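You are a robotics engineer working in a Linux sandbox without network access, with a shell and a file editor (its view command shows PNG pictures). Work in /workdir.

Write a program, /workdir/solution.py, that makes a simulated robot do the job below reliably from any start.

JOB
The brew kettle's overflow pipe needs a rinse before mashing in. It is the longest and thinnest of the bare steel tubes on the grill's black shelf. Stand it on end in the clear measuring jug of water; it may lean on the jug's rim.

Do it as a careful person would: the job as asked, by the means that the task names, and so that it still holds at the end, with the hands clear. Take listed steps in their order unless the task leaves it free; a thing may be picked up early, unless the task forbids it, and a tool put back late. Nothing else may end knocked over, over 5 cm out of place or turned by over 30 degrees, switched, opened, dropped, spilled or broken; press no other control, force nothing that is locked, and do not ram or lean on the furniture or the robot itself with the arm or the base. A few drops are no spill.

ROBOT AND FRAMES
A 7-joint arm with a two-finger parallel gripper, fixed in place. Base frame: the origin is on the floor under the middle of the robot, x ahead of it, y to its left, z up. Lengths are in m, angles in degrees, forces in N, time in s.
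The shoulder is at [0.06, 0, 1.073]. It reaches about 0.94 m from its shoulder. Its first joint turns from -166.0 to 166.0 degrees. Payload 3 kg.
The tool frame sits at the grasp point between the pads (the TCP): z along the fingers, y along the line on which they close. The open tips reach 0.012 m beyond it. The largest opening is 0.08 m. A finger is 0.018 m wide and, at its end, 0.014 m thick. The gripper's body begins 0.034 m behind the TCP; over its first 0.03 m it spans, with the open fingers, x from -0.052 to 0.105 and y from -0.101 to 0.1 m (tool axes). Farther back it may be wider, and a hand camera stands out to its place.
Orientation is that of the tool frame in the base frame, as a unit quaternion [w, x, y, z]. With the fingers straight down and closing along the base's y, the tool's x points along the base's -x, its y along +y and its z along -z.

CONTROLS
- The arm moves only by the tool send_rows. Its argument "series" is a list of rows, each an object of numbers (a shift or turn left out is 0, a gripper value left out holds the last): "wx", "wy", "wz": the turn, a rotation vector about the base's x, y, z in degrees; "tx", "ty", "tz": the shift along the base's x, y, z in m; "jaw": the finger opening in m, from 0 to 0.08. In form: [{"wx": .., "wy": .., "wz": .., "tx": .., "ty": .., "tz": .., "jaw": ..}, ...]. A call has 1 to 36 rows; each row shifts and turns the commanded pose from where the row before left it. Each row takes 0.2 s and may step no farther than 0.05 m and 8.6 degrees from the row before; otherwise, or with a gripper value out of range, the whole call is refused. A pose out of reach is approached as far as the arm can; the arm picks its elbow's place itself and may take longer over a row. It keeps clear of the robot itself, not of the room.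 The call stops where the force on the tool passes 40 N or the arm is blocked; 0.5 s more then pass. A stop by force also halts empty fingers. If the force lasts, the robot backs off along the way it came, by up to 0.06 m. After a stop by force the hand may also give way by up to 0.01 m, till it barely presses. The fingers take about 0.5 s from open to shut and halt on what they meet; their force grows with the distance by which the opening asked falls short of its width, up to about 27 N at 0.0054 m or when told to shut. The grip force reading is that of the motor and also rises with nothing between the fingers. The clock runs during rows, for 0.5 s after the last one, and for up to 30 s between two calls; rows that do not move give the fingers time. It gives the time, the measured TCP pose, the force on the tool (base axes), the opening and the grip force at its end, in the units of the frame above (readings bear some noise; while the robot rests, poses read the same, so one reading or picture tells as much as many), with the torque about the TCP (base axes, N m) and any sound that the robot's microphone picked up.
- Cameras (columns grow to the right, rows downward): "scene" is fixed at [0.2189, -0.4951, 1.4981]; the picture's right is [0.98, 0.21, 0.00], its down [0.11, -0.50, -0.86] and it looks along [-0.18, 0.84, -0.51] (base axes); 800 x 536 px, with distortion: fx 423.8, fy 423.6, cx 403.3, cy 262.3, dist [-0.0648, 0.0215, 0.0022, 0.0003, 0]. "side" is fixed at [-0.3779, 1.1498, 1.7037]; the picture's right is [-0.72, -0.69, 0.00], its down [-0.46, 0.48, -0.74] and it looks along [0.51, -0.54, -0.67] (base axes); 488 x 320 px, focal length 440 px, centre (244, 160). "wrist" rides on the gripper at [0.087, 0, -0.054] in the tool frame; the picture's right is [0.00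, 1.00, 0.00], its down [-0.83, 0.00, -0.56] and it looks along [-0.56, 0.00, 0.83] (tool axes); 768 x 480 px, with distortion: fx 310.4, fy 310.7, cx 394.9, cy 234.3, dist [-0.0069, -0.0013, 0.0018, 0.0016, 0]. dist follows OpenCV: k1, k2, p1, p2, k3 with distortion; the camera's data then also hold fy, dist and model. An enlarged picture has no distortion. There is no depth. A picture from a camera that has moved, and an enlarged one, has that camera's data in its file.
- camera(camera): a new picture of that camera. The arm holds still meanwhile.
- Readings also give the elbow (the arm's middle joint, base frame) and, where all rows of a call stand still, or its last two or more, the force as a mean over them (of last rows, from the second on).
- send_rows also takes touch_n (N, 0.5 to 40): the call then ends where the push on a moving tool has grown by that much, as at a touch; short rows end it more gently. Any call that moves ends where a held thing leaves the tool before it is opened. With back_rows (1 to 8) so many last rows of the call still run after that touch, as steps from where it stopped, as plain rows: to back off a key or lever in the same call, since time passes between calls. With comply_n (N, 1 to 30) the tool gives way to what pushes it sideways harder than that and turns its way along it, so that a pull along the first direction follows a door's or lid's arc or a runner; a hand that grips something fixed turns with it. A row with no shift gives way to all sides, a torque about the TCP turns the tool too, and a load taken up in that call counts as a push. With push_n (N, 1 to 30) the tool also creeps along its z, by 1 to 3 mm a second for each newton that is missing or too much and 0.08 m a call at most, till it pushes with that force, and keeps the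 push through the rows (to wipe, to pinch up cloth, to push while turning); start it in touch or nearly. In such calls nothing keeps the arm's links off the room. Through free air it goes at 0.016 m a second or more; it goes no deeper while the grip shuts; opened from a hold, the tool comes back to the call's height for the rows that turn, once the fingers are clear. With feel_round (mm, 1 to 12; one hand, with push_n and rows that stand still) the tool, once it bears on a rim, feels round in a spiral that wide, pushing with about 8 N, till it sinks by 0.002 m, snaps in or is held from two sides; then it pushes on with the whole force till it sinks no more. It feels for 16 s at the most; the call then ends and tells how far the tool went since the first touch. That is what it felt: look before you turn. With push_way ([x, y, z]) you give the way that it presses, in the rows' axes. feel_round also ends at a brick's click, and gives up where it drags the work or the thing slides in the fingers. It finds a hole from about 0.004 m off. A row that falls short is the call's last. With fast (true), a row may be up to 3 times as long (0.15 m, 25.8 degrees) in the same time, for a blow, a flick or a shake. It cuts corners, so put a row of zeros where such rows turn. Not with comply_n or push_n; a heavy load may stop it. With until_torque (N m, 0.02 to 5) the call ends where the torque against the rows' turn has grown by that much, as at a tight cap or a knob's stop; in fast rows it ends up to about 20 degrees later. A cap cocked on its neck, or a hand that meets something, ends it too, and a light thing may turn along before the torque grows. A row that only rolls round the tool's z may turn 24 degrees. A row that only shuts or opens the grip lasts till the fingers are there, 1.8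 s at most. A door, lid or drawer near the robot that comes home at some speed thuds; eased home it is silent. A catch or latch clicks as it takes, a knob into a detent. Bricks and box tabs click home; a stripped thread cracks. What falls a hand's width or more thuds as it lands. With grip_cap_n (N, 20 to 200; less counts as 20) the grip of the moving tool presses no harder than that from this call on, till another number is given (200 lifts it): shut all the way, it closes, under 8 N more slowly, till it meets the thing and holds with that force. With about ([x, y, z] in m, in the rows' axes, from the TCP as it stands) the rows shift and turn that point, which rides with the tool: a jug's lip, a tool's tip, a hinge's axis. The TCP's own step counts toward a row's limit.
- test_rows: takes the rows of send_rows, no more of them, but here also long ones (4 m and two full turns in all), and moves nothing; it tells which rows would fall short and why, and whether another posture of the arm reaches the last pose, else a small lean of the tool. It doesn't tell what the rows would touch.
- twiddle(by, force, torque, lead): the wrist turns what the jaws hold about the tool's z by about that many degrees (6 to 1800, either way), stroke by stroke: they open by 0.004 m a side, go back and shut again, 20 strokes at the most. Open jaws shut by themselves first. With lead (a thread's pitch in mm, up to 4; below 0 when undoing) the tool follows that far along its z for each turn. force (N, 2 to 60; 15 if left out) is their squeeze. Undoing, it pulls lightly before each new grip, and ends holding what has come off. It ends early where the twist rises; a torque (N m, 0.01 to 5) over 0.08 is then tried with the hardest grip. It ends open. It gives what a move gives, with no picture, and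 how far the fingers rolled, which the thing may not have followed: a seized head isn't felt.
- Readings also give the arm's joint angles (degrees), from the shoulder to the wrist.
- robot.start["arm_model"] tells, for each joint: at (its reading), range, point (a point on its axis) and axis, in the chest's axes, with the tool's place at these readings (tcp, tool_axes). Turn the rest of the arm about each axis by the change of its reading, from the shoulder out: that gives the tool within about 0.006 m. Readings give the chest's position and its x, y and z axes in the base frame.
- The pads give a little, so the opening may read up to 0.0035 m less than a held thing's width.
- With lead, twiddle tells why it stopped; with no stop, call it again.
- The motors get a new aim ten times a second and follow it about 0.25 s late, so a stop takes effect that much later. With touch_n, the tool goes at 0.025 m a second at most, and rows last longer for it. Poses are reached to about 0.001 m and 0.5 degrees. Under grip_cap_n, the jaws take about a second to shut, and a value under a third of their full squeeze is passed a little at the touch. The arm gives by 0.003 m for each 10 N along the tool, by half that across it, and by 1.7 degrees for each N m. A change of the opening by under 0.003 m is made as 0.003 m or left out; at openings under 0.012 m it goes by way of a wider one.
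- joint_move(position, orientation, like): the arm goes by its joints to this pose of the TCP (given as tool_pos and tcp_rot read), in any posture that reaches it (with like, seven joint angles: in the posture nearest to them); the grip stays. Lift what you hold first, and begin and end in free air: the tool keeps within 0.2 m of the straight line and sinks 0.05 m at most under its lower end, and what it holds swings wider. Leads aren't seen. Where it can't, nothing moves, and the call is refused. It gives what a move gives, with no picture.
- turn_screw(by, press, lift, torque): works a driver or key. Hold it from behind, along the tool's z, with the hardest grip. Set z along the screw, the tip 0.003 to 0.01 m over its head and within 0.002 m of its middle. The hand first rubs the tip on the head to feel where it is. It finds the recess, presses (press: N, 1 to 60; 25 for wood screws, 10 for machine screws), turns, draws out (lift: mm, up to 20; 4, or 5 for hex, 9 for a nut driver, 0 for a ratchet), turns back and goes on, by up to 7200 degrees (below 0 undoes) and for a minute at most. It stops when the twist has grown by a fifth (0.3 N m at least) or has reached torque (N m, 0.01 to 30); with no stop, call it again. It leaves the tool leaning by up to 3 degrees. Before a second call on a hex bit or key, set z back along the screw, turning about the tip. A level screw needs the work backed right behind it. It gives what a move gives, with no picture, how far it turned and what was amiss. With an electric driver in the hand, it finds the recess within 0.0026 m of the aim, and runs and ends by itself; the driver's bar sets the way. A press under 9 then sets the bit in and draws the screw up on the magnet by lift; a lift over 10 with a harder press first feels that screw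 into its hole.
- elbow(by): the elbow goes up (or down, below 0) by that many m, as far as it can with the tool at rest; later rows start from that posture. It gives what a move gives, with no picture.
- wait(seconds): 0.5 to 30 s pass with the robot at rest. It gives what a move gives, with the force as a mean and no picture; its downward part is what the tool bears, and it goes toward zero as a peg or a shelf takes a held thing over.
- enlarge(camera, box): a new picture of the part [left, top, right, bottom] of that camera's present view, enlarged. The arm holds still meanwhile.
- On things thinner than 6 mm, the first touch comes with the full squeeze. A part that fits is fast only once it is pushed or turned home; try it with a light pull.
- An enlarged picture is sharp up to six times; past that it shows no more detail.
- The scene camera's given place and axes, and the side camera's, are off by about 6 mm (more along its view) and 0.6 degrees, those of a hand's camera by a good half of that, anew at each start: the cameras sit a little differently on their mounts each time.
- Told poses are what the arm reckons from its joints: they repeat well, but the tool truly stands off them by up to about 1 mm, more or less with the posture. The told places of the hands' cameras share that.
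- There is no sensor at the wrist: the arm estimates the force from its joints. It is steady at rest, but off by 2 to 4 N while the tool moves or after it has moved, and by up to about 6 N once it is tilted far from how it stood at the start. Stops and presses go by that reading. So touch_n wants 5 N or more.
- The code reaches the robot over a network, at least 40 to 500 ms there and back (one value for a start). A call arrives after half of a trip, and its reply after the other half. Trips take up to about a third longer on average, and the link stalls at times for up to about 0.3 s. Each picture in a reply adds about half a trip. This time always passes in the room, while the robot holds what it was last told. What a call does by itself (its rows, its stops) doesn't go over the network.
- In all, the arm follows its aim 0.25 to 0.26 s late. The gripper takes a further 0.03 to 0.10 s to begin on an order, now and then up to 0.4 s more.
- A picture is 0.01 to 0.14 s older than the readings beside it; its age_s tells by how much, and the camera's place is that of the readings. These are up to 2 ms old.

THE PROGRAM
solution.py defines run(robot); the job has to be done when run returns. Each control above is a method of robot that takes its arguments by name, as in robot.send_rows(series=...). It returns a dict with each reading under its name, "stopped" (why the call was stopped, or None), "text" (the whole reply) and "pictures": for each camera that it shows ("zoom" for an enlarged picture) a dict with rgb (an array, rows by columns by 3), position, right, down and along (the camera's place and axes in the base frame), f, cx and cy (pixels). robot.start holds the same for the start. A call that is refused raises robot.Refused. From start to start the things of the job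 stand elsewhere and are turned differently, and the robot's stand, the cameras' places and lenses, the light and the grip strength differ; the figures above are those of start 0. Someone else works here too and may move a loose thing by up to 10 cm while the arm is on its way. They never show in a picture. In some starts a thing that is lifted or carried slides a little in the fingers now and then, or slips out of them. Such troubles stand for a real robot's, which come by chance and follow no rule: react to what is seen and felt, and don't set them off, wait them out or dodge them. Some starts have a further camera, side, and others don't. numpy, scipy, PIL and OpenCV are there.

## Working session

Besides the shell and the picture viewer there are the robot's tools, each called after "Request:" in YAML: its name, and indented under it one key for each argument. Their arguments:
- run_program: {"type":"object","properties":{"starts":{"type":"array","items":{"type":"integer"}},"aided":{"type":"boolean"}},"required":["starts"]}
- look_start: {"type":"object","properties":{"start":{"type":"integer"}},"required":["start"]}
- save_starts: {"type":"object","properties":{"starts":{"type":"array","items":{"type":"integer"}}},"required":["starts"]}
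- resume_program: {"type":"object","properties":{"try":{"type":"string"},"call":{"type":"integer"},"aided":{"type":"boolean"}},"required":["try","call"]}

Start 0 reads:
time: 0.0
tool_pos: [0.4067, 0.3318, 1.1046]
tcp_rot: [0.0, -0.001, 1.0, 0.0]
contact_force: [0.0, 0.0, 0.0]
torque: [0.0, 0.0, 0.0]
finger_gap: 0.0801
grip_force: 0.0
joint angles: [42.3, -13.1, 1.4, 128.1, 0.4, 64.9, 43.4]
elbow: [0.065, 0.007, 1.399]
chest position: [0.0, -0.0, 1.0729]
chest axes: [[1.0, 0.0, 0.0], [0.0, 1.0, 0.0], [0.0, 0.0, 1.0]]
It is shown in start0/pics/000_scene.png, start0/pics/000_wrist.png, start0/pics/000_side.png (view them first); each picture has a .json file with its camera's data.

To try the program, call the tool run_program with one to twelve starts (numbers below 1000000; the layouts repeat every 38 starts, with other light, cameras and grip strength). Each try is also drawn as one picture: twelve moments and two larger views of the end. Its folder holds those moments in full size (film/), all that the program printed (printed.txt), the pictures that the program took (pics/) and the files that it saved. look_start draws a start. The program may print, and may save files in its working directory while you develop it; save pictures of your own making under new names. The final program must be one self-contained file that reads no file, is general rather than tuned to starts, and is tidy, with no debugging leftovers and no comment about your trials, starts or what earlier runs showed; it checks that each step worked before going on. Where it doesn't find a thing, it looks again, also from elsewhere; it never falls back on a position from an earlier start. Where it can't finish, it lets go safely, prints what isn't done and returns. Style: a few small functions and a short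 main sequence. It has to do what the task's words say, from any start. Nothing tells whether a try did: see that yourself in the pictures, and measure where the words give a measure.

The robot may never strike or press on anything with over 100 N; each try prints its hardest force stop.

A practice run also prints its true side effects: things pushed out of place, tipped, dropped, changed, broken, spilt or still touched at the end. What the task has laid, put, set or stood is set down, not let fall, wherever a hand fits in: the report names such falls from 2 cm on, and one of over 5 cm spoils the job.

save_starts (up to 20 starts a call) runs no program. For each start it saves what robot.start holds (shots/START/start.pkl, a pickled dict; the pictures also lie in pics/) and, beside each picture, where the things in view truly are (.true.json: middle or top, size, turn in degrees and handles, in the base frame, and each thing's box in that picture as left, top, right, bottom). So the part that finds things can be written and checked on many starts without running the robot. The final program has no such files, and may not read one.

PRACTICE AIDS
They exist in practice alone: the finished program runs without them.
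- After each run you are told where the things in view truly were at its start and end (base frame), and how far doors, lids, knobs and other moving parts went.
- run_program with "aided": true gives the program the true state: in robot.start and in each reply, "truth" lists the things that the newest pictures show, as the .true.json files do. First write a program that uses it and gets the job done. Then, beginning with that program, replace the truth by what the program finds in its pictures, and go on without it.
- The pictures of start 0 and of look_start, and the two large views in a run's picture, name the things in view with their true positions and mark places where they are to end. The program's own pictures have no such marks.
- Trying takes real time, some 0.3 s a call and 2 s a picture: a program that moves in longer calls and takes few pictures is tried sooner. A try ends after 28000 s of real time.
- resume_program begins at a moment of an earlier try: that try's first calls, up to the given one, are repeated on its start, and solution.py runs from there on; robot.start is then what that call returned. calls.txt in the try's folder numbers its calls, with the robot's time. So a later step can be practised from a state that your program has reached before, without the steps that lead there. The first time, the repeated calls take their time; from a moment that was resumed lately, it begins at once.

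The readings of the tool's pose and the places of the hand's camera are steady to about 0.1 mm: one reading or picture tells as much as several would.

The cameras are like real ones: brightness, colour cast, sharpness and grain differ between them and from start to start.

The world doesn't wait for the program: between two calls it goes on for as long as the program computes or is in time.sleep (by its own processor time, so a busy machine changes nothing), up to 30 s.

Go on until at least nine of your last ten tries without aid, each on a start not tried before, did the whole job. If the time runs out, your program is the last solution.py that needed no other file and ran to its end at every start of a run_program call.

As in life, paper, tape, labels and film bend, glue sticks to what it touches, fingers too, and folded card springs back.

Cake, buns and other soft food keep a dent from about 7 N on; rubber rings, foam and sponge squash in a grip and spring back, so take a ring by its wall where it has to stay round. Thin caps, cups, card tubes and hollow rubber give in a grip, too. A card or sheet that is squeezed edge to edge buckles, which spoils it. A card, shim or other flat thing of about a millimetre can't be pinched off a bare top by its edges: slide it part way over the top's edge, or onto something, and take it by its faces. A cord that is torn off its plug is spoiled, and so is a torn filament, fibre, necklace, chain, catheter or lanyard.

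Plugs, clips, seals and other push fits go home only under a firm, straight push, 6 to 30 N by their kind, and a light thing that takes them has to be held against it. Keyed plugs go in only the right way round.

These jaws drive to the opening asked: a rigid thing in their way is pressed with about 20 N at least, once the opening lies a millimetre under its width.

```bash
cd /workdir; ls -laR . | head -50; cat start0/pics/*.json; nproc; python3 -c "import cv2, numpy, scipy; print(cv2.__version__, numpy.__version__, scipy.__version__)"
```

```text
.:
total 16
drwxr-xr-x  4 agent agent 4096 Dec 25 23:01 .
drwxr-xr-x 22 root  root  4096 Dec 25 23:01 ..
drwxr-xr-x  2 agent agent 4096 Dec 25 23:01 pics
drwxr-xr-x  3 agent agent 4096 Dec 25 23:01 start0

./pics:
total 8
drwxr-xr-x 2 agent agent 4096 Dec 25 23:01 .
drwxr-xr-x 4 agent agent 4096 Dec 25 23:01 ..

./start0:
total 12
drwxr-xr-x 3 agent agent 4096 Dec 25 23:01 .
drwxr-xr-x 4 agent agent 4096 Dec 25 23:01 ..
drwxr-xr-x 2 agent agent 4096 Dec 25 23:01 pics

./start0/pics:
total 1420
drwxr-xr-x 2 agent agent   4096 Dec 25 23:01 .
drwxr-xr-x 3 agent agent   4096 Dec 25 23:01 ..
-rw-r--r-- 1 agent agent    275 Jan  1  1970 000_scene.json
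-rw-r--r-- 1 agent agent 650770 Jan  1  1970 000_scene.png
-rw-r--r-- 1 agent agent    197 Jan  1  1970 000_side.json
-rw-r--r-- 1 agent agent 277882 Jan  1  1970 000_side.png
-rw-r--r-- 1 agent agent    274 Jan  1  1970 000_wrist.json
-rw-r--r-- 1 agent agent 503366 Jan  1  1970 000_wrist.png
{"position": [0.2189, -0.4951, 1.4981], "right": [0.9775, 0.2111, 0.0], "down": [0.108, -0.5001, -0.8592], "along": [-0.1813, 0.8398, -0.5117], "f": 423.8, "cx": 403.3, "cy": 262.3, "fy": 423.6, "dist": [-0.0648, 0.0215, 0.0022, 0.0003, 0], "model": "radial", "age_s": 0.037}{"position": [-0.3779, 1.1498, 1.7037], "right": [-0.7224, -0.6915, 0.0], "down": [-0.4626, 0.4833, -0.7433], "along": [0.514, -0.537, -0.669], "f": 439.6, "cx": 244.0, "cy": 160.0, "age_s": 0.033}{"position": [0.3205, 0.3315, 1.1576], "right": [-0.0011, 1.0, 0.0015], "down": [0.8266, 0.0001, 0.5627], "along": [0.5627, 0.0019, -0.8266], "f": 310.4, "cx": 394.9, "cy": 234.3, "fy": 310.7, "dist": [-0.0069, -0.0013, 0.0018, 0.0016, 0], "model": "radial", "age_s": 0.026}2
4.12.0 2.3.5 1.16.1
```

View /workdir/start0/pics/000_scene.png

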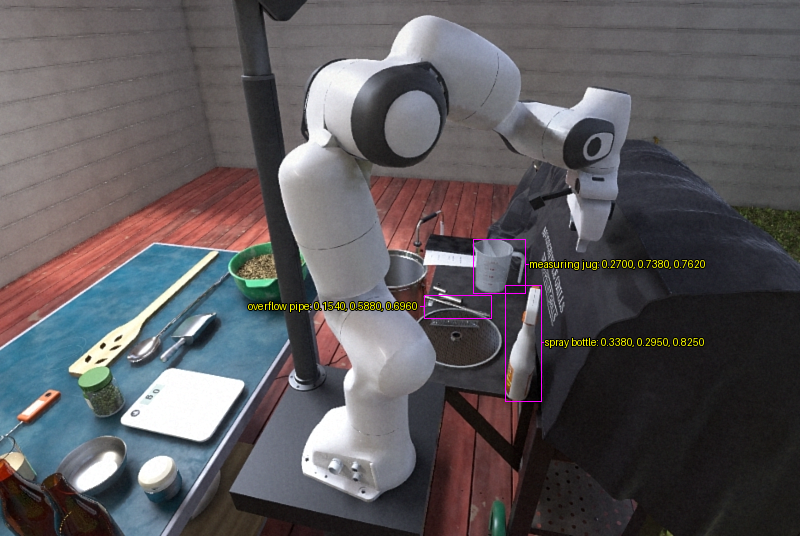

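View /workdir/start0/pics/000_wrist.png

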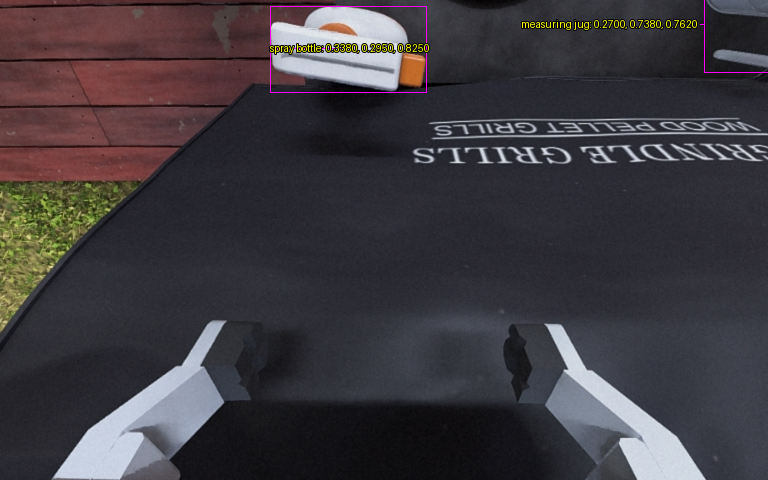

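View /workdir/start0/pics/000_side.png

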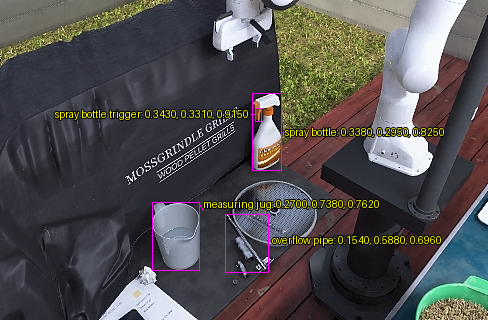

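Request:
save_starts:
  starts: [0,1,2,3,4,5,6,7,8,9,10,11,12,13,14,15,16,17,18,19]

```text
shots/0: start.pkl, pics/000_scene.true.json, pics/000_wrist.true.json, pics/000_side.true.json
shots/1: start.pkl, pics/000_scene.true.json, pics/000_wrist.true.json, pics/000_side.true.json
shots/2: start.pkl, pics/000_scene.true.json, pics/000_wrist.true.json, pics/000_side.true.json
shots/3: start.pkl, pics/000_scene.true.json, pics/000_wrist.true.json, pics/000_side.true.json
shots/4: start.pkl, pics/000_scene.true.json, pics/000_wrist.true.json, pics/000_side.true.json
shots/5: start.pkl, pics/000_scene.true.json, pics/000_wrist.true.json, pics/000_side.true.json
shots/6: start.pkl, pics/000_scene.true.json, pics/000_wrist.true.json, pics/000_side.true.json
shots/7: start.pkl, pics/000_scene.true.json, pics/000_wrist.true.json, pics/000_side.true.json
shots/8: start.pkl, pics/000_scene.true.json, pics/000_wrist.true.json, pics/000_side.true.json
shots/9: start.pkl, pics/000_scene.true.json, pics/000_wrist.true.json, pics/000_side.true.json
shots/10: start.pkl, pics/000_scene.true.json, pics/000_wrist.true.json, pics/000_side.true.json
shots/11: start.pkl, pics/000_scene.true.json, pics/000_wrist.true.json, pics/000_side.true.json
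shots/12: start.pkl, pics/000_scene.true.json, pics/000_wrist.true.json, pics/000_side.true.json
shots/13: start.pkl, pics/000_scene.true.json, pics/000_wrist.true.json, pics/000_side.true.json
shots/14: start.pkl, pics/000_scene.true.json, pics/000_wrist.true.json, pics/000_side.true.json
shots/15: start.pkl, pics/000_scene.true.json, pics/000_wrist.true.json, pics/000_side.true.json
shots/16: start.pkl, pics/000_scene.true.json, pics/000_wrist.true.json, pics/000_side.true.json
shots/17: start.pkl, pics/000_scene.true.json, pics/000_wrist.true.json, pics/000_side.true.json
shots/18: start.pkl, pics/000_scene.true.json, pics/000_wrist.true.json, pics/000_side.true.json
shots/19: start.pkl, pics/000_scene.true.json, pics/000_wrist.true.json, pics/000_side.true.json
```

```bash
cd /workdir; ls shots/0 shots/0/pics; cat shots/0/pics/*.true.json; python3 -c "
import pickle
d=pickle.load(open('shots/0/start.pkl','rb'))
for k,v in d.items():
    if k=='pictures':
        for c,p in v.items(): print(c,{a:(b if a!='rgb' else b.shape) for a,b in p.items()})
    else: print(k,repr(v))
"
```

```text
shots/0:
pics
start.pkl

shots/0/pics:
000_scene.json
000_scene.png
000_scene.true.json
000_side.json
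000_side.png
000_side.true.json
000_wrist.json
000_wrist.png
000_wrist.true.json
{"time_s": 0.0, "things": [{"name": "overflow pipe", "centre": [0.154, 0.588, 0.696], "size": [0.014, 0.012, 0.22], "yaw": 74.0, "tilt": 90, "foot_top_z": [0.69, 0.702], "box": [424, 295, 491, 318]}, {"name": "measuring jug", "centre": [0.27, 0.738, 0.762], "size": [0.173, 0.12, 0.145], "yaw": -7.0, "tilt": 0, "foot_top_z": [0.69, 0.835], "handles": [[0.349, 0.728, 0.77]], "box": [473, 239, 525, 293]}, {"name": "spray bottle trigger", "centre": [0.343, 0.331, 0.915], "handles": [[0.344, 0.338, 0.91]], "moves": "turns", "axis": [-0.99, 0.14, 0.0], "pivot": [0.343, 0.327, 0.938], "now": -0.0, "shut_open": [0.0, 20.0]}, {"name": "spray bottle", "centre": [0.338, 0.295, 0.825], "size": [0.111, 0.058, 0.27], "yaw": -98.0, "tilt": 0, "foot_top_z": [0.69, 0.96], "box": [505, 285, 541, 401]}]}{"time_s": 0.0, "things": [{"name": "overflow pipe", "centre": [0.154, 0.588, 0.696], "size": [0.014, 0.012, 0.22], "yaw": 74.0, "tilt": 90, "foot_top_z": [0.69, 0.702], "box": [225, 214, 268, 272]}, {"name": "measuring jug", "centre": [0.27, 0.738, 0.762], "size": [0.173, 0.12, 0.145], "yaw": -7.0, "tilt": 0, "foot_top_z": [0.69, 0.835], "handles": [[0.349, 0.728, 0.77]], "box": [152, 202, 199, 270]}, {"name": "spray bottle trigger", "centre": [0.343, 0.331, 0.915], "handles": [[0.344, 0.338, 0.91]], "moves": "turns", "axis": [-0.99, 0.14, 0.0], "pivot": [0.343, 0.327, 0.938], "now": -0.0, "shut_open": [0.0, 20.0], "box": [255, 108, 261, 121]}, {"name": "spray bottle", "centre": [0.338, 0.295, 0.825], "size": [0.111, 0.058, 0.27], "yaw": -98.0, "tilt": 0, "foot_top_z": [0.69, 0.96], "box": [252, 93, 281, 170]}]}{"time_s": 0.0, "things": [{"name": "overflow pipe", "centre": [0.154, 0.588, 0.696], "size": [0.014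, 0.012, 0.22], "yaw": 74.0, "tilt": 90, "foot_top_z": [0.69, 0.702]}, {"name": "measuring jug", "centre": [0.27, 0.738, 0.762], "size": [0.173, 0.12, 0.145], "yaw": -7.0, "tilt": 0, "foot_top_z": [0.69, 0.835], "handles": [[0.349, 0.728, 0.77]], "box": [704, -19, 801, 72]}, {"name": "spray bottle trigger", "centre": [0.343, 0.331, 0.915], "handles": [[0.344, 0.338, 0.91]], "moves": "turns", "axis": [-0.99, 0.14, 0.0], "pivot": [0.343, 0.327, 0.938], "now": -0.0, "shut_open": [0.0, 20.0]}, {"name": "spray bottle", "centre": [0.338, 0.295, 0.825], "size": [0.111, 0.058, 0.27], "yaw": -98.0, "tilt": 0, "foot_top_z": [0.69, 0.96], "box": [270, 6, 426, 92]}]}stopped None
text 'time: 0.0\ntool_pos: [0.4067, 0.3318, 1.1046]\ntcp_rot: [0.0, -0.001, 1.0, 0.0]\ncontact_force: [0.0, 0.0, 0.0]\ntorque: [0.0, 0.0, 0.0]\nfinger_gap: 0.0801\ngrip_force: 0.0\njoint angles: [42.3, -13.1, 1.4, 128.1, 0.4, 64.9, 43.4]\nelbow: [0.065, 0.007, 1.399]\nchest position: [0.0, -0.0, 1.0729]\nchest axes: [[1.0, 0.0, 0.0], [0.0, 1.0, 0.0], [0.0, 0.0, 1.0]]'
time 0.0
tool_pos [0.4067, 0.3318, 1.1046]
tcp_rot [0.0, -0.001, 1.0, 0.0]
contact_force [0.0, 0.0, 0.0]
torque [0.0, 0.0, 0.0]
finger_gap 0.0801
grip_force 0.0
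joint angles [42.3, -13.1, 1.4, 128.1, 0.4, 64.9, 43.4]
elbow [0.065, 0.007, 1.399]
chest position [0.0, -0.0, 1.0729]
chest axes [[1.0, 0.0, 0.0], [0.0, 1.0, 0.0], [0.0, 0.0, 1.0]]
scene {'position': array([ 0.2189, -0.4951,  1.4981]), 'right': array([0.9775, 0.2111, 0.    ]), 'down': array([ 0.108 , -0.5001, -0.8592]), 'along': array([-0.1813,  0.8398, -0.5117]), 'f': 423.8, 'cx': 403.3, 'cy': 262.3, 'fy': 423.6, 'dist': array([-0.0648,  0.0215,  0.0022,  0.0003,  0.    ]), 'model': 'radial', 'age_s': 0.037, 'rgb': (536, 800, 3)}
wrist {'position': array([0.3205, 0.3315, 1.1576]), 'right': array([-0.0011,  1.    ,  0.0015]), 'down': array([8.266e-01, 1.000e-04, 5.627e-01]), 'along': array([ 0.5627,  0.0019, -0.8266]), 'f': 310.4, 'cx': 394.9, 'cy': 234.3, 'fy': 310.7, 'dist': array([-0.0069, -0.0013,  0.0018,  0.0016,  0.    ]), 'model': 'radial', 'age_s': 0.026, 'rgb': (480, 768, 3)}
side {'position': array([-0.3779,  1.1498,  1.7037]), 'right': array([-0.7224, -0.6915,  0.    ]), 'down': array([-0.4626,  0.4833, -0.7433]), 'along': array([ 0.514, -0.537, -0.669]), 'f': 439.6, 'cx': 244.0, 'cy': 160.0, 'age_s': 0.033, 'rgb': (320, 488, 3)}
arm_model {'at': [42.29, -13.09, 1.36, 128.14, 0.36, 64.91, 43.39], 'range': [[-164.0, 164.0], [-99.0, 99.0], [-164.0, 164.0], [6.0, 174.0], [-164.0, 164.0], [-33.0, 179.0], [-209.0, 119.0]], 'point': [[0.06, 0.0, 0.0], [0.06, 0.0, 0.0], [0.0071, -0.0481, 0.3078], [0.0652, 0.0074, 0.3265], [0.3426, 0.2711, 0.2386], [0.3426, 0.2711, 0.2386], [0.4065, 0.3317, 0.1317]], 'axis': [[0.0, 0.0, 1.0], [-0.6729, 0.7398, 0.0], [-0.1675, -0.1524, 0.974], [-0.6898, 0.724, -0.0054], [0.6574, 0.6233, -0.4234], [-0.6879, 0.7258, 0.0003], [0.0004, 0.0007, -1.0]], 'slides': [False, False, False, False, False, False, False], 'tcp': [0.4066, 0.3318, 0.0317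], 'tool_axes': [[-1.0, -0.0013, -0.0004], [-0.0013, 1.0, 0.0007], [0.0004, 0.0007, -1.0]]}
```

Request:
save_starts:
  starts: [20,21,22,23,24,25,26,27,28,29,30,31,32,33,34,35,36,37]

```text
shots/20: start.pkl, pics/000_scene.true.json, pics/000_wrist.true.json, pics/000_side.true.json
shots/21: start.pkl, pics/000_scene.true.json, pics/000_wrist.true.json, pics/000_side.true.json
shots/22: start.pkl, pics/000_scene.true.json, pics/000_wrist.true.json, pics/000_side.true.json
shots/23: start.pkl, pics/000_scene.true.json, pics/000_wrist.true.json, pics/000_side.true.json
shots/24: start.pkl, pics/000_scene.true.json, pics/000_wrist.true.json, pics/000_side.true.json
shots/25: start.pkl, pics/000_scene.true.json, pics/000_wrist.true.json, pics/000_side.true.json
shots/26: start.pkl, pics/000_scene.true.json, pics/000_wrist.true.json, pics/000_side.true.json
shots/27: start.pkl, pics/000_scene.true.json, pics/000_wrist.true.json, pics/000_side.true.json
shots/28: start.pkl, pics/000_scene.true.json, pics/000_wrist.true.json, pics/000_side.true.json
shots/29: start.pkl, pics/000_scene.true.json, pics/000_wrist.true.json, pics/000_side.true.json
shots/30: start.pkl, pics/000_scene.true.json, pics/000_wrist.true.json, pics/000_side.true.json
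shots/31: start.pkl, pics/000_scene.true.json, pics/000_wrist.true.json, pics/000_side.true.json
shots/32: start.pkl, pics/000_scene.true.json, pics/000_wrist.true.json, pics/000_side.true.json
shots/33: start.pkl, pics/000_scene.true.json, pics/000_wrist.true.json, pics/000_side.true.json
shots/34: start.pkl, pics/000_scene.true.json, pics/000_wrist.true.json, pics/000_side.true.json
shots/35: start.pkl, pics/000_scene.true.json, pics/000_wrist.true.json, pics/000_side.true.json
shots/36: start.pkl, pics/000_scene.true.json, pics/000_wrist.true.json, pics/000_side.true.json
shots/37: start.pkl, pics/000_scene.true.json, pics/000_wrist.true.json, pics/000_side.true.json
```

```bash
cd /workdir; cat > summ.py <<'E'
import pickle,json,glob,os
import numpy as np
for s in range(38):
    if not os.path.exists(f'shots/{s}'): continue
    d=pickle.load(open(f'shots/{s}/start.pkl','rb'))
    T={}
    for f in glob.glob(f'shots/{s}/pics/*.true.json'):
        for t in json.load(open(f))['things']: T[t['name']]=t
    print(s,d['tool_pos'],d['tcp_rot'],'chest',d['chest position'],list(d['pictures']),np.round(d['pictures']['scene']['position'],2), d['joint angles'])
    for n,t in T.items():
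        if 'size' in t: print('    ',n,t['centre'],t['size'],t['yaw'],t['tilt'],t['foot_top_z'])
E
python3 summ.py
```

```text
0 [0.4067, 0.3318, 1.1046] [0.0, -0.001, 1.0, 0.0] chest [0.0, -0.0, 1.0729] ['scene', 'wrist', 'side'] [ 0.22 -0.5   1.5 ] [42.3, -13.1, 1.4, 128.1, 0.4, 64.9, 43.4]
     overflow pipe [0.154, 0.588, 0.696] [0.014, 0.012, 0.22] 74.0 90 [0.69, 0.702]
     measuring jug [0.27, 0.738, 0.762] [0.173, 0.12, 0.145] -7.0 0 [0.69, 0.835]
     spray bottle [0.338, 0.295, 0.825] [0.111, 0.058, 0.27] -98.0 0 [0.69, 0.96]
1 [-0.134, 0.3547, 1.0906] [-0.001, 0.0, 1.0, 0.0] chest [-0.0, -0.0001, 1.073] ['scene', 'wrist', 'side'] [0.4  0.65 1.34] [56.7, -45.5, 52.1, 139.9, 35.8, 75.2, 88.3]
     overflow pipe [0.104, 0.638, 0.696] [0.014, 0.012, 0.22] 74.0 90 [0.69, 0.702]
     measuring jug [0.233, 0.788, 0.762] [0.173, 0.12, 0.145] 0.0 0 [0.69, 0.835]
2 [-0.0554, 0.4975, 1.1139] [0.0, 0.0, 1.0, 0.0] chest [-0.0001, -0.0001, 1.0731] ['scene', 'wrist', 'side'] [ 0.4 -0.5  1.5] [39.4, -16.5, 58.8, 121.0, 15.1, 68.4, 91.4]
     overflow pipe [0.154, 0.588, 0.696] [0.014, 0.012, 0.22] 74.0 90 [0.69, 0.702]
     measuring jug [0.284, 0.736, 0.762] [0.173, 0.12, 0.145] 3.0 0 [0.69, 0.835]
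3 [0.2971, 0.4747, 1.1184] [0.0, 0.0, 1.0, 0.0] chest [0.0003, 0.0, 1.0729] ['scene', 'wrist', 'side'] [0.4  0.65 1.34] [61.7, -4.8, 1.7, 117.1, 0.1, 67.7, 63.4]
     overflow pipe [0.154, 0.638, 0.696] [0.014, 0.012, 0.22] 74.0 90 [0.69, 0.702]
     measuring jug [0.292, 0.785, 0.762] [0.173, 0.12, 0.145] -4.0 0 [0.69, 0.835]
     spray bottle [0.338, 0.345, 0.825] [0.111, 0.058, 0.27] -98.0 0 [0.69, 0.96]
     mash plate [0.169, 0.494, 0.696] [0.256, 0.256, 0.012] -90.0 0 [0.69, 0.702]
     bagged spring [0.158, 0.548, 0.701] [0.147, 0.03, 0.014] -173.0 0 [0.694, 0.708]
4 [0.2947, 0.4763, 1.1409] [0.0, 0.0, 1.0, 0.0] chest [0.0, -0.0001, 1.0731] ['scene', 'wrist', 'side'] [0.05 0.65 1.34] [63.6, -5.3, 0.1, 114.4, 0.0, 70.9, 63.7]
     overflow pipe [0.154, 0.588, 0.696] [0.014, 0.012, 0.22] 74.0 90 [0.69, 0.702]
     measuring jug [0.296, 0.735, 0.762] [0.173, 0.12, 0.145] 175.0 0 [0.69, 0.835]
     spray bottle [0.338, 0.295, 0.825] [0.111, 0.058, 0.27] -98.0 0 [0.69, 0.96]
5 [0.0355, 0.4078, 1.0561] [0.0, 0.0, 1.0, 0.0] chest [-0.0, -0.0001, 1.0729] ['scene', 'wrist', 'side'] [0.4  0.5  1.34] [64.1, -26.3, 27.7, 144.9, 13.9, 59.5, 82.2]
     overflow pipe [0.104, 0.638, 0.696] [0.014, 0.012, 0.22] 74.0 90 [0.69, 0.702]
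     measuring jug [0.211, 0.791, 0.762] [0.173, 0.12, 0.145] -176.0 0 [0.69, 0.835]
     spray bottle [0.288, 0.345, 0.825] [0.111, 0.058, 0.27] -98.0 0 [0.69, 0.96]
     mash plate [0.119, 0.494, 0.696] [0.256, 0.256, 0.012] -90.0 0 [0.69, 0.702]
     bagged spring [0.108, 0.548, 0.701] [0.147, 0.03, 0.014] -173.0 0 [0.694, 0.708]
     overflow inlet [0.083, 0.665, 0.703] [0.027, 0.026, 0.075] -108.0 90 [0.685, 0.721]
6 [-0.1924, 0.3625, 1.1259] [0.0, 0.0, 1.0, 0.0] chest [0.0, -0.0002, 1.0729] ['scene', 'wrist', 'side'] [0.05 0.5  1.5 ] [57.8, -40.1, 54.8, 130.2, 32.5, 77.9, 97.5]
     overflow pipe [0.154, 0.588, 0.696] [0.014, 0.012, 0.22] 74.0 90 [0.69, 0.702]
     measuring jug [0.275, 0.726, 0.762] [0.173, 0.12, 0.145] 5.0 0 [0.69, 0.835]
     grain bowl [-0.421, 0.501, 0.79] [0.262, 0.228, 0.101] -75.0 0 [0.74, 0.841]
7 [0.3175, 0.3669, 1.1176] [0.0, 0.0, 1.0, 0.0] chest [0.0001, 0.0001, 1.0728] ['scene', 'wrist', 'side'] [0.05 0.5  1.34] [54.0, -19.1, 0.8, 132.1, 0.3, 67.0, 54.7]
     overflow pipe [0.154, 0.588, 0.696] [0.014, 0.012, 0.22] 74.0 90 [0.69, 0.702]
     measuring jug [0.281, 0.721, 0.762] [0.173, 0.12, 0.145] 1.0 0 [0.69, 0.835]
     spray bottle [0.338, 0.295, 0.825] [0.111, 0.058, 0.27] -98.0 0 [0.69, 0.96]
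8 [0.1742, 0.5301, 1.1516] [0.0, 0.0, 1.0, 0.0] chest [-0.0001, 0.0001, 1.073] ['scene', 'wrist', 'side'] [0.4  0.65 1.5 ] [77.5, -3.5, 0.4, 110.7, 0.0, 72.8, 77.9]
     overflow pipe [0.154, 0.638, 0.696] [0.014, 0.012, 0.22] 74.0 90 [0.69, 0.702]
     measuring jug [0.249, 0.773, 0.762] [0.173, 0.12, 0.145] -3.0 0 [0.69, 0.835]
     spray bottle [0.338, 0.345, 0.825] [0.111, 0.058, 0.27] -98.0 0 [0.69, 0.96]
9 [-0.0449, 0.4079, 1.1531] [0.0, 0.001, 1.0, 0.0] chest [0.0, 0.0001, 1.0731] ['scene', 'wrist', 'side'] [0.22 0.65 1.5 ] [70.3, -28.8, 28.6, 131.6, 13.9, 74.7, 92.2]
     overflow pipe [0.154, 0.588, 0.696] [0.014, 0.012, 0.22] 74.0 90 [0.69, 0.702]
     measuring jug [0.294, 0.714, 0.762] [0.173, 0.12, 0.145] -176.0 0 [0.69, 0.835]
10 [-0.1839, 0.5143, 1.0954] [0.0, 0.0, 1.0, 0.0] chest [0.0, 0.0001, 1.0729] ['scene', 'wrist', 'side'] [0.05 0.65 1.5 ] [119.0, 2.7, -3.7, 111.6, 0.2, 65.7, 115.2]
     overflow pipe [0.104, 0.588, 0.696] [0.014, 0.012, 0.22] 74.0 90 [0.69, 0.702]
     measuring jug [0.195, 0.73, 0.762] [0.173, 0.12, 0.145] 0.0 0 [0.69, 0.835]
     grain bowl [-0.471, 0.501, 0.79] [0.262, 0.228, 0.101] -75.0 0 [0.74, 0.841]
11 [0.4389, 0.3149, 1.1366] [0.0, 0.0, 1.0, 0.0] chest [0.0001, 0.0001, 1.0728] ['scene', 'wrist', 'side'] [0.22 0.65 1.5 ] [38.8, -11.8, 0.9, 122.1, 0.2, 69.7, 39.6]
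     overflow pipe [0.154, 0.638, 0.696] [0.014, 0.012, 0.22] 74.0 90 [0.69, 0.702]
     measuring jug [0.245, 0.78, 0.762] [0.173, 0.12, 0.145] 0.0 0 [0.69, 0.835]
     spray bottle [0.338, 0.345, 0.825] [0.111, 0.058, 0.27] -98.0 0 [0.69, 0.96]
12 [0.1842, 0.3716, 1.0776] [0.0, 0.001, 1.0, 0.001] chest [-0.0001, 0.0, 1.073] ['scene', 'wrist', 'side'] [0.05 0.65 1.34] [70.4, -27.8, 1.1, 145.6, 0.6, 62.1, 71.1]
     overflow pipe [0.154, 0.588, 0.696] [0.014, 0.012, 0.22] 74.0 90 [0.69, 0.702]
     measuring jug [0.245, 0.73, 0.762] [0.173, 0.12, 0.145] 0.0 0 [0.69, 0.835]
     spray bottle [0.338, 0.295, 0.825] [0.111, 0.058, 0.27] -98.0 0 [0.69, 0.96]
     mash plate [0.169, 0.444, 0.696] [0.256, 0.256, 0.012] -90.0 0 [0.69, 0.702]
     bagged spring [0.158, 0.498, 0.701] [0.147, 0.03, 0.014] -173.0 0 [0.694, 0.708]
     overflow inlet [0.133, 0.615, 0.703] [0.027, 0.026, 0.075] -108.0 90 [0.685, 0.721]
13 [0.0771, 0.3879, 1.1037] [0.0, 0.0, 1.0, -0.001] chest [-0.0, -0.0002, 1.0729] ['scene', 'wrist', 'side'] [ 0.4  -0.65  1.34] [71.4, -30.6, 14.3, 143.1, 7.8, 67.1, 80.7]
     overflow pipe [0.104, 0.588, 0.696] [0.014, 0.012, 0.22] 74.0 90 [0.69, 0.702]
     measuring jug [0.195, 0.73, 0.762] [0.173, 0.12, 0.145] 0.0 0 [0.69, 0.835]
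     spray bottle [0.288, 0.295, 0.825] [0.111, 0.058, 0.27] -98.0 0 [0.69, 0.96]
     mash plate [0.119, 0.444, 0.696] [0.256, 0.256, 0.012] -90.0 0 [0.69, 0.702]
     bagged spring [0.108, 0.498, 0.701] [0.147, 0.03, 0.014] -173.0 0 [0.694, 0.708]
14 [-0.096, 0.4756, 1.1534] [0.0, 0.0, 1.0, 0.0] chest [-0.0001, 0.0002, 1.0731] ['scene', 'wrist', 'side'] [0.4 0.5 1.5] [55.6, -16.7, 47.3, 118.3, 12.7, 73.5, 98.0]
     overflow pipe [0.154, 0.638, 0.696] [0.014, 0.012, 0.22] 74.0 90 [0.69, 0.702]
     measuring jug [0.245, 0.78, 0.762] [0.173, 0.12, 0.145] 0.0 0 [0.69, 0.835]
15 [0.4072, 0.3574, 1.1146] [0.001, 0.0, 1.0, 0.001] chest [-0.0002, 0.0002, 1.073] ['scene', 'wrist', 'side'] [0.22 0.65 1.5 ] [45.3, -10.3, 0.5, 123.7, 0.1, 66.5, 45.8]
     overflow pipe [0.154, 0.588, 0.696] [0.014, 0.012, 0.22] 74.0 90 [0.69, 0.702]
     measuring jug [0.245, 0.73, 0.762] [0.173, 0.12, 0.145] 0.0 0 [0.69, 0.835]
     spray bottle [0.338, 0.295, 0.825] [0.111, 0.058, 0.27] -98.0 0 [0.69, 0.96]
16 [-0.0069, 0.4285, 1.091] [0.0, -0.001, 1.0, 0.0] chest [-0.0, 0.0001, 1.0731] ['scene', 'wrist', 'side'] [0.22 0.65 1.5 ] [49.1, -29.7, 44.6, 136.5, 22.1, 67.2, 80.6]
     overflow pipe [0.104, 0.588, 0.696] [0.014, 0.012, 0.22] 74.0 90 [0.69, 0.702]
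     measuring jug [0.195, 0.73, 0.762] [0.173, 0.12, 0.145] 0.0 0 [0.69, 0.835]
     bagged spring [0.108, 0.498, 0.701] [0.147, 0.03, 0.014] -173.0 0 [0.694, 0.708]
     mash plate [0.119, 0.444, 0.696] [0.256, 0.256, 0.012] -90.0 0 [0.69, 0.702]
     overflow inlet [0.083, 0.615, 0.703] [0.027, 0.026, 0.075] -108.0 90 [0.685, 0.721]
     spray bottle [0.288, 0.295, 0.825] [0.111, 0.058, 0.27] -98.0 0 [0.69, 0.96]
17 [0.2057, 0.4626, 1.1512] [0.0, 0.001, 1.0, 0.001] chest [-0.0001, 0.0001, 1.073] ['scene', 'wrist', 'side'] [0.05 0.65 1.5 ] [72.0, -13.5, 0.5, 121.7, 0.2, 71.8, 72.4]
     overflow pipe [0.154, 0.638, 0.696] [0.014, 0.012, 0.22] 74.0 90 [0.69, 0.702]
     measuring jug [0.245, 0.78, 0.762] [0.173, 0.12, 0.145] 0.0 0 [0.69, 0.835]
     spray bottle [0.338, 0.345, 0.825] [0.111, 0.058, 0.27] -98.0 0 [0.69, 0.96]
18 [0.3906, 0.3529, 1.1371] [0.0, 0.001, 1.0, 0.0] chest [-0.0001, -0.0001, 1.073] ['scene', 'wrist', 'side'] [0.05 0.65 1.5 ] [45.7, -13.5, 1.1, 123.7, 0.3, 69.7, 46.7]
     overflow pipe [0.154, 0.588, 0.696] [0.014, 0.012, 0.22] 74.0 90 [0.69, 0.702]
     measuring jug [0.245, 0.73, 0.762] [0.173, 0.12, 0.145] 0.0 0 [0.69, 0.835]
     spray bottle [0.338, 0.295, 0.825] [0.111, 0.058, 0.27] -98.0 0 [0.69, 0.96]
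19 [0.3592, 0.4298, 1.0583] [0.0, 0.0, 1.0, 0.0] chest [-0.0001, -0.0, 1.073] ['scene', 'wrist', 'side'] [0.05 0.65 1.5 ] [54.9, -3.3, 0.3, 124.5, 0.0, 58.8, 55.2]
     overflow pipe [0.104, 0.588, 0.696] [0.014, 0.012, 0.22] 74.0 90 [0.69, 0.702]
     measuring jug [0.195, 0.73, 0.762] [0.173, 0.12, 0.145] 0.0 0 [0.69, 0.835]
     spray bottle [0.288, 0.295, 0.825] [0.111, 0.058, 0.27] -98.0 0 [0.69, 0.96]
     mash plate [0.119, 0.444, 0.696] [0.256, 0.256, 0.012] -90.0 0 [0.69, 0.702]
     bagged spring [0.108, 0.498, 0.701] [0.147, 0.03, 0.014] -173.0 0 [0.694, 0.708]
20 [0.3981, 0.2949, 1.0698] [0.0, 0.0, 1.0, 0.0] chest [-0.0001, 0.0001, 1.073] ['scene', 'wrist', 'side'] [0.05 0.65 1.5 ] [39.8, -16.8, 1.2, 137.1, 0.4, 59.7, 40.8]
     overflow pipe [0.154, 0.638, 0.696] [0.014, 0.012, 0.22] 74.0 90 [0.69, 0.702]
     measuring jug [0.245, 0.78, 0.762] [0.173, 0.12, 0.145] 0.0 0 [0.69, 0.835]
     spray bottle [0.338, 0.345, 0.825] [0.111, 0.058, 0.27] -98.0 0 [0.69, 0.96]
21 [0.3843, 0.336, 1.0973] [0.0, 0.001, 1.0, 0.0] chest [-0.0001, -0.0001, 1.0731] ['scene', 'wrist', 'side'] [0.22 0.65 1.5 ] [44.3, -15.0, 1.6, 131.1, 0.5, 63.8, 45.7]
     overflow pipe [0.154, 0.588, 0.696] [0.014, 0.012, 0.22] 74.0 90 [0.69, 0.702]
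     measuring jug [0.245, 0.73, 0.762] [0.173, 0.12, 0.145] 0.0 0 [0.69, 0.835]
     spray bottle [0.338, 0.295, 0.825] [0.111, 0.058, 0.27] -98.0 0 [0.69, 0.96]
22 [0.2112, 0.4513, 1.0571] [0.0, 0.0, 1.0, 0.0] chest [0.0001, 0.0001, 1.0732] ['scene', 'wrist', 'side'] [ 0.4  -0.5   1.34] [71.0, -11.3, 0.5, 133.5, 0.1, 57.8, 71.4]
     overflow pipe [0.104, 0.588, 0.696] [0.014, 0.012, 0.22] 74.0 90 [0.69, 0.702]
     measuring jug [0.195, 0.73, 0.762] [0.173, 0.12, 0.145] 0.0 0 [0.69, 0.835]
     spray bottle [0.288, 0.295, 0.825] [0.111, 0.058, 0.27] -98.0 0 [0.69, 0.96]
     bagged spring [0.108, 0.498, 0.701] [0.147, 0.03, 0.014] -173.0 0 [0.694, 0.708]
     mash plate [0.119, 0.444, 0.696] [0.256, 0.256, 0.012] -90.0 0 [0.69, 0.702]
     overflow inlet [0.083, 0.615, 0.703] [0.027, 0.026, 0.075] -108.0 90 [0.685, 0.721]
     pipe collar [0.044, 0.662, 0.699] [0.018, 0.017, 0.045] -112.0 90 [0.686, 0.711]
23 [-0.1728, 0.3722, 1.0501] [0.0, 0.0, 1.0, -0.001] chest [0.0001, -0.0002, 1.073] ['scene', 'wrist', 'side'] [ 0.22 -0.5   1.5 ] [54.2, -38.3, 61.4, 138.3, 36.3, 67.2, 93.5]
     overflow pipe [0.154, 0.638, 0.696] [0.014, 0.012, 0.22] 74.0 90 [0.69, 0.702]
     measuring jug [0.245, 0.78, 0.762] [0.173, 0.12, 0.145] 0.0 0 [0.69, 0.835]
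24 [0.1082, 0.4698, 1.1556] [0.0, 0.0, 1.0, 0.001] chest [-0.0, 0.0, 1.0729] ['scene', 'wrist', 'side'] [0.4  0.65 1.34] [72.7, -16.2, 10.3, 123.4, 3.0, 72.5, 81.7]
     overflow pipe [0.154, 0.588, 0.696] [0.014, 0.012, 0.22] 74.0 90 [0.69, 0.702]
     measuring jug [0.245, 0.73, 0.762] [0.173, 0.12, 0.145] 0.0 0 [0.69, 0.835]
25 [0.1606, 0.4649, 1.1154] [-0.001, 0.0, 1.0, -0.001] chest [0.0001, -0.0001, 1.073] ['scene', 'wrist', 'side'] [0.4  0.65 1.34] [77.2, -14.1, 0.5, 127.6, 0.2, 66.7, 77.7]
     overflow pipe [0.154, 0.638, 0.696] [0.014, 0.012, 0.22] 74.0 90 [0.69, 0.702]
     measuring jug [0.245, 0.78, 0.762] [0.173, 0.12, 0.145] 0.0 0 [0.69, 0.835]
     spray bottle [0.338, 0.345, 0.825] [0.111, 0.058, 0.27] -98.0 0 [0.69, 0.96]
     bagged spring [0.158, 0.548, 0.701] [0.147, 0.03, 0.014] -173.0 0 [0.694, 0.708]
     mash plate [0.169, 0.494, 0.696] [0.256, 0.256, 0.012] -90.0 0 [0.69, 0.702]
26 [0.2424, 0.452, 1.1327] [0.0, 0.0, 1.0, 0.0] chest [-0.0001, 0.0, 1.073] ['scene', 'wrist', 'side'] [0.05 0.65 1.34] [67.9, -12.6, 0.1, 123.5, 0.0, 69.2, 68.0]
     overflow pipe [0.154, 0.588, 0.696] [0.014, 0.012, 0.22] 74.0 90 [0.69, 0.702]
     measuring jug [0.245, 0.73, 0.762] [0.173, 0.12, 0.145] 0.0 0 [0.69, 0.835]
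     spray bottle [0.338, 0.295, 0.825] [0.111, 0.058, 0.27] -98.0 0 [0.69, 0.96]
     bagged spring [0.158, 0.498, 0.701] [0.147, 0.03, 0.014] -173.0 0 [0.694, 0.708]
     mash plate [0.169, 0.444, 0.696] [0.256, 0.256, 0.012] -90.0 0 [0.69, 0.702]
27 [0.3956, 0.3252, 1.1236] [0.0, 0.0, 1.0, 0.001] chest [-0.0001, -0.0, 1.0729] ['scene', 'wrist', 'side'] [ 0.22 -0.5   1.5 ] [43.3, -15.9, 0.7, 128.1, 0.3, 67.7, 43.9]
     overflow pipe [0.154, 0.638, 0.696] [0.014, 0.012, 0.22] 74.0 90 [0.69, 0.702]
     measuring jug [0.245, 0.78, 0.762] [0.173, 0.12, 0.145] 0.0 0 [0.69, 0.835]
     spray bottle [0.338, 0.345, 0.825] [0.111, 0.058, 0.27] -98.0 0 [0.69, 0.96]
28 [0.3313, 0.2965, 1.1157] [0.0, 0.0, 1.0, 0.0] chest [0.0003, -0.0001, 1.073] ['scene', 'wrist', 'side'] [0.05 0.5  1.5 ] [57.6, -27.8, -8.9, 139.7, -4.5, 68.0, 51.4]
     overflow pipe [0.154, 0.588, 0.696] [0.014, 0.012, 0.22] 74.0 90 [0.69, 0.702]
     measuring jug [0.245, 0.73, 0.762] [0.173, 0.12, 0.145] 0.0 0 [0.69, 0.835]
     spray bottle [0.338, 0.295, 0.825] [0.111, 0.058, 0.27] -98.0 0 [0.69, 0.96]
29 [0.1915, 0.5193, 1.1353] [0.0, 0.001, 1.0, 0.0] chest [-0.0, 0.0, 1.073] ['scene', 'wrist', 'side'] [0.05 0.65 1.34] [75.3, -4.4, 0.5, 114.1, 0.1, 70.2, 75.9]
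     overflow pipe [0.154, 0.638, 0.696] [0.014, 0.012, 0.22] 74.0 90 [0.69, 0.702]
     measuring jug [0.245, 0.78, 0.762] [0.173, 0.12, 0.145] 0.0 0 [0.69, 0.835]
     spray bottle [0.338, 0.345, 0.825] [0.111, 0.058, 0.27] -98.0 0 [0.69, 0.96]
     bagged spring [0.158, 0.548, 0.701] [0.147, 0.03, 0.014] -173.0 0 [0.694, 0.708]
     mash plate [0.169, 0.494, 0.696] [0.256, 0.256, 0.012] -90.0 0 [0.69, 0.702]
30 [0.4447, 0.3288, 1.1434] [0.0, 0.0, 1.0, 0.0] chest [0.0, 0.0002, 1.0728] ['scene', 'wrist', 'side'] [ 0.22 -0.5   1.5 ] [40.2, -9.6, 0.3, 118.8, 0.0, 70.9, 40.5]
     overflow pipe [0.154, 0.588, 0.696] [0.014, 0.012, 0.22] 74.0 90 [0.69, 0.702]
     measuring jug [0.245, 0.73, 0.762] [0.173, 0.12, 0.145] 0.0 0 [0.69, 0.835]
     spray bottle [0.338, 0.295, 0.825] [0.111, 0.058, 0.27] -98.0 0 [0.69, 0.96]
31 [-0.1192, 0.4702, 1.0937] [0.001, 0.0, 1.0, 0.0] chest [0.0, 0.0001, 1.0729] ['scene', 'wrist', 'side'] [0.4  0.65 1.34] [81.6, -9.7, 28.0, 124.9, 5.0, 63.8, 107.0]
     overflow pipe [0.154, 0.638, 0.696] [0.014, 0.012, 0.22] 74.0 90 [0.69, 0.702]
     measuring jug [0.245, 0.78, 0.762] [0.173, 0.12, 0.145] 0.0 0 [0.69, 0.835]
     grain bowl [-0.421, 0.551, 0.79] [0.262, 0.228, 0.101] -75.0 0 [0.74, 0.841]
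32 [-0.0262, 0.4098, 1.0567] [-0.001, 0.001, 1.0, 0.0] chest [0.0001, -0.0, 1.0729] ['scene', 'wrist', 'side'] [ 0.4  -0.65  1.5 ] [64.2, -26.3, 35.5, 142.9, 17.3, 60.2, 88.0]
     overflow pipe [0.154, 0.588, 0.696] [0.014, 0.012, 0.22] 74.0 90 [0.69, 0.702]
     measuring jug [0.245, 0.73, 0.762] [0.173, 0.12, 0.145] 0.0 0 [0.69, 0.835]
     bagged spring [0.158, 0.498, 0.701] [0.147, 0.03, 0.014] -173.0 0 [0.694, 0.708]
     mash plate [0.169, 0.444, 0.696] [0.256, 0.256, 0.012] -90.0 0 [0.69, 0.702]
     overflow inlet [0.133, 0.615, 0.703] [0.027, 0.026, 0.075] -108.0 90 [0.685, 0.721]
33 [0.379, 0.2486, 1.1286] [0.0, 0.0, 1.0, 0.0] chest [-0.0003, -0.0, 1.0732] ['scene', 'wrist', 'side'] [0.05 0.5  1.5 ] [36.1, -27.4, 1.6, 137.7, 0.8, 69.7, 37.3]
     overflow pipe [0.154, 0.638, 0.696] [0.014, 0.012, 0.22] 74.0 90 [0.69, 0.702]
     measuring jug [0.245, 0.78, 0.762] [0.173, 0.12, 0.145] 0.0 0 [0.69, 0.835]
     spray bottle [0.338, 0.345, 0.825] [0.111, 0.058, 0.27] -98.0 0 [0.69, 0.96]
34 [0.0797, 0.4525, 1.1171] [0.0, 0.0, 1.0, 0.0] chest [-0.0, -0.0001, 1.0731] ['scene', 'wrist', 'side'] [0.4  0.65 1.5 ] [65.7, -19.5, 19.8, 131.3, 7.0, 67.3, 81.7]
     overflow pipe [0.154, 0.588, 0.696] [0.014, 0.012, 0.22] 74.0 90 [0.69, 0.702]
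     measuring jug [0.245, 0.73, 0.762] [0.173, 0.12, 0.145] 0.0 0 [0.69, 0.835]
     bagged spring [0.158, 0.498, 0.701] [0.147, 0.03, 0.014] -173.0 0 [0.694, 0.708]
     mash plate [0.169, 0.444, 0.696] [0.256, 0.256, 0.012] -90.0 0 [0.69, 0.702]
     overflow inlet [0.133, 0.615, 0.703] [0.027, 0.026, 0.075] -108.0 90 [0.685, 0.721]
35 [-0.1789, 0.3696, 1.1491] [-0.001, 0.001, 1.0, 0.0] chest [-0.0002, 0.0002, 1.0731] ['scene', 'wrist', 'side'] [0.05 0.5  1.5 ] [68.1, -32.5, 45.3, 128.6, 23.2, 76.6, 103.0]
     overflow pipe [0.154, 0.588, 0.696] [0.014, 0.012, 0.22] 74.0 90 [0.69, 0.702]
     measuring jug [0.245, 0.73, 0.762] [0.173, 0.12, 0.145] 0.0 0 [0.69, 0.835]
36 [0.1367, 0.4416, 1.0952] [-0.001, 0.0, 1.0, 0.0] chest [-0.0, -0.0, 1.0732] ['scene', 'wrist', 'side'] [0.05 0.65 1.34] [78.6, -18.2, 1.4, 134.6, 0.6, 63.7, 79.6]
     overflow pipe [0.154, 0.588, 0.696] [0.014, 0.012, 0.22] 74.0 90 [0.69, 0.702]
     measuring jug [0.245, 0.73, 0.762] [0.173, 0.12, 0.145] 0.0 0 [0.69, 0.835]
     bagged spring [0.158, 0.498, 0.701] [0.147, 0.03, 0.014] -173.0 0 [0.694, 0.708]
     spray bottle [0.338, 0.295, 0.825] [0.111, 0.058, 0.27] -98.0 0 [0.69, 0.96]
     mash plate [0.169, 0.444, 0.696] [0.256, 0.256, 0.012] -90.0 0 [0.69, 0.702]
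     overflow inlet [0.133, 0.615, 0.703] [0.027, 0.026, 0.075] -108.0 90 [0.685, 0.721]
37 [-0.1401, 0.4784, 1.0844] [0.0, 0.0, 1.0, 0.0] chest [0.0, 0.0002, 1.073] ['scene', 'wrist', 'side'] [ 0.4 -0.5  1.5] [62.9, -8.3, 48.0, 122.9, 6.9, 62.9, 107.4]
     overflow pipe [0.154, 0.588, 0.696] [0.014, 0.012, 0.22] 74.0 90 [0.69, 0.702]
     measuring jug [0.245, 0.73, 0.762] [0.173, 0.12, 0.145] 0.0 0 [0.69, 0.835]
     grain bowl [-0.421, 0.501, 0.79] [0.262, 0.228, 0.101] -75.0 0 [0.74, 0.841]
```

```bash
cd /workdir; cat > mont.py <<'E'
import sys,cv2,numpy as np
def mont(files,out,cols=3,w=None,labels=None):
    ims=[cv2.imread(f) if isinstance(f,str) else f for f in files]
    if w: ims=[cv2.resize(i,(w,int(i.shape[0]*w/i.shape[1])),interpolation=cv2.INTER_AREA) for i in ims]
    H=max(i.shape[0] for i in ims);W=max(i.shape[1] for i in ims)
    rows=(len(ims)+cols-1)//cols
    M=np.zeros((rows*H,cols*W,3),np.uint8)
    for k,i in enumerate(ims):
        i=i.copy()
        if labels: cv2.putText(i,str(labels[k]),(5,20),0,0.6,(0,255,255),2)
        M[k//cols*H:k//cols*H+i.shape[0],k%cols*W:k%cols*W+i.shape[1]]=i
    cv2.imwrite(out,M)
if __name__=='__main__':
    mont(sys.argv[4:],sys.argv[1],int(sys.argv[2]),int(sys.argv[3]) or None,[f.split('/')[-3][-8:]+' '+f.split('/')[-1][:-4] if f.count('/')>1 else f for f in sys.argv[4:]])
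E
python3 mont.py pics/m1.png 2 0 shots/{1,3,5,12}/pics/000_scene.png; python3 mont.py pics/m2.png 2 0 shots/{5,12,22,34}/pics/000_wrist.png
```

```text
(no output)
```

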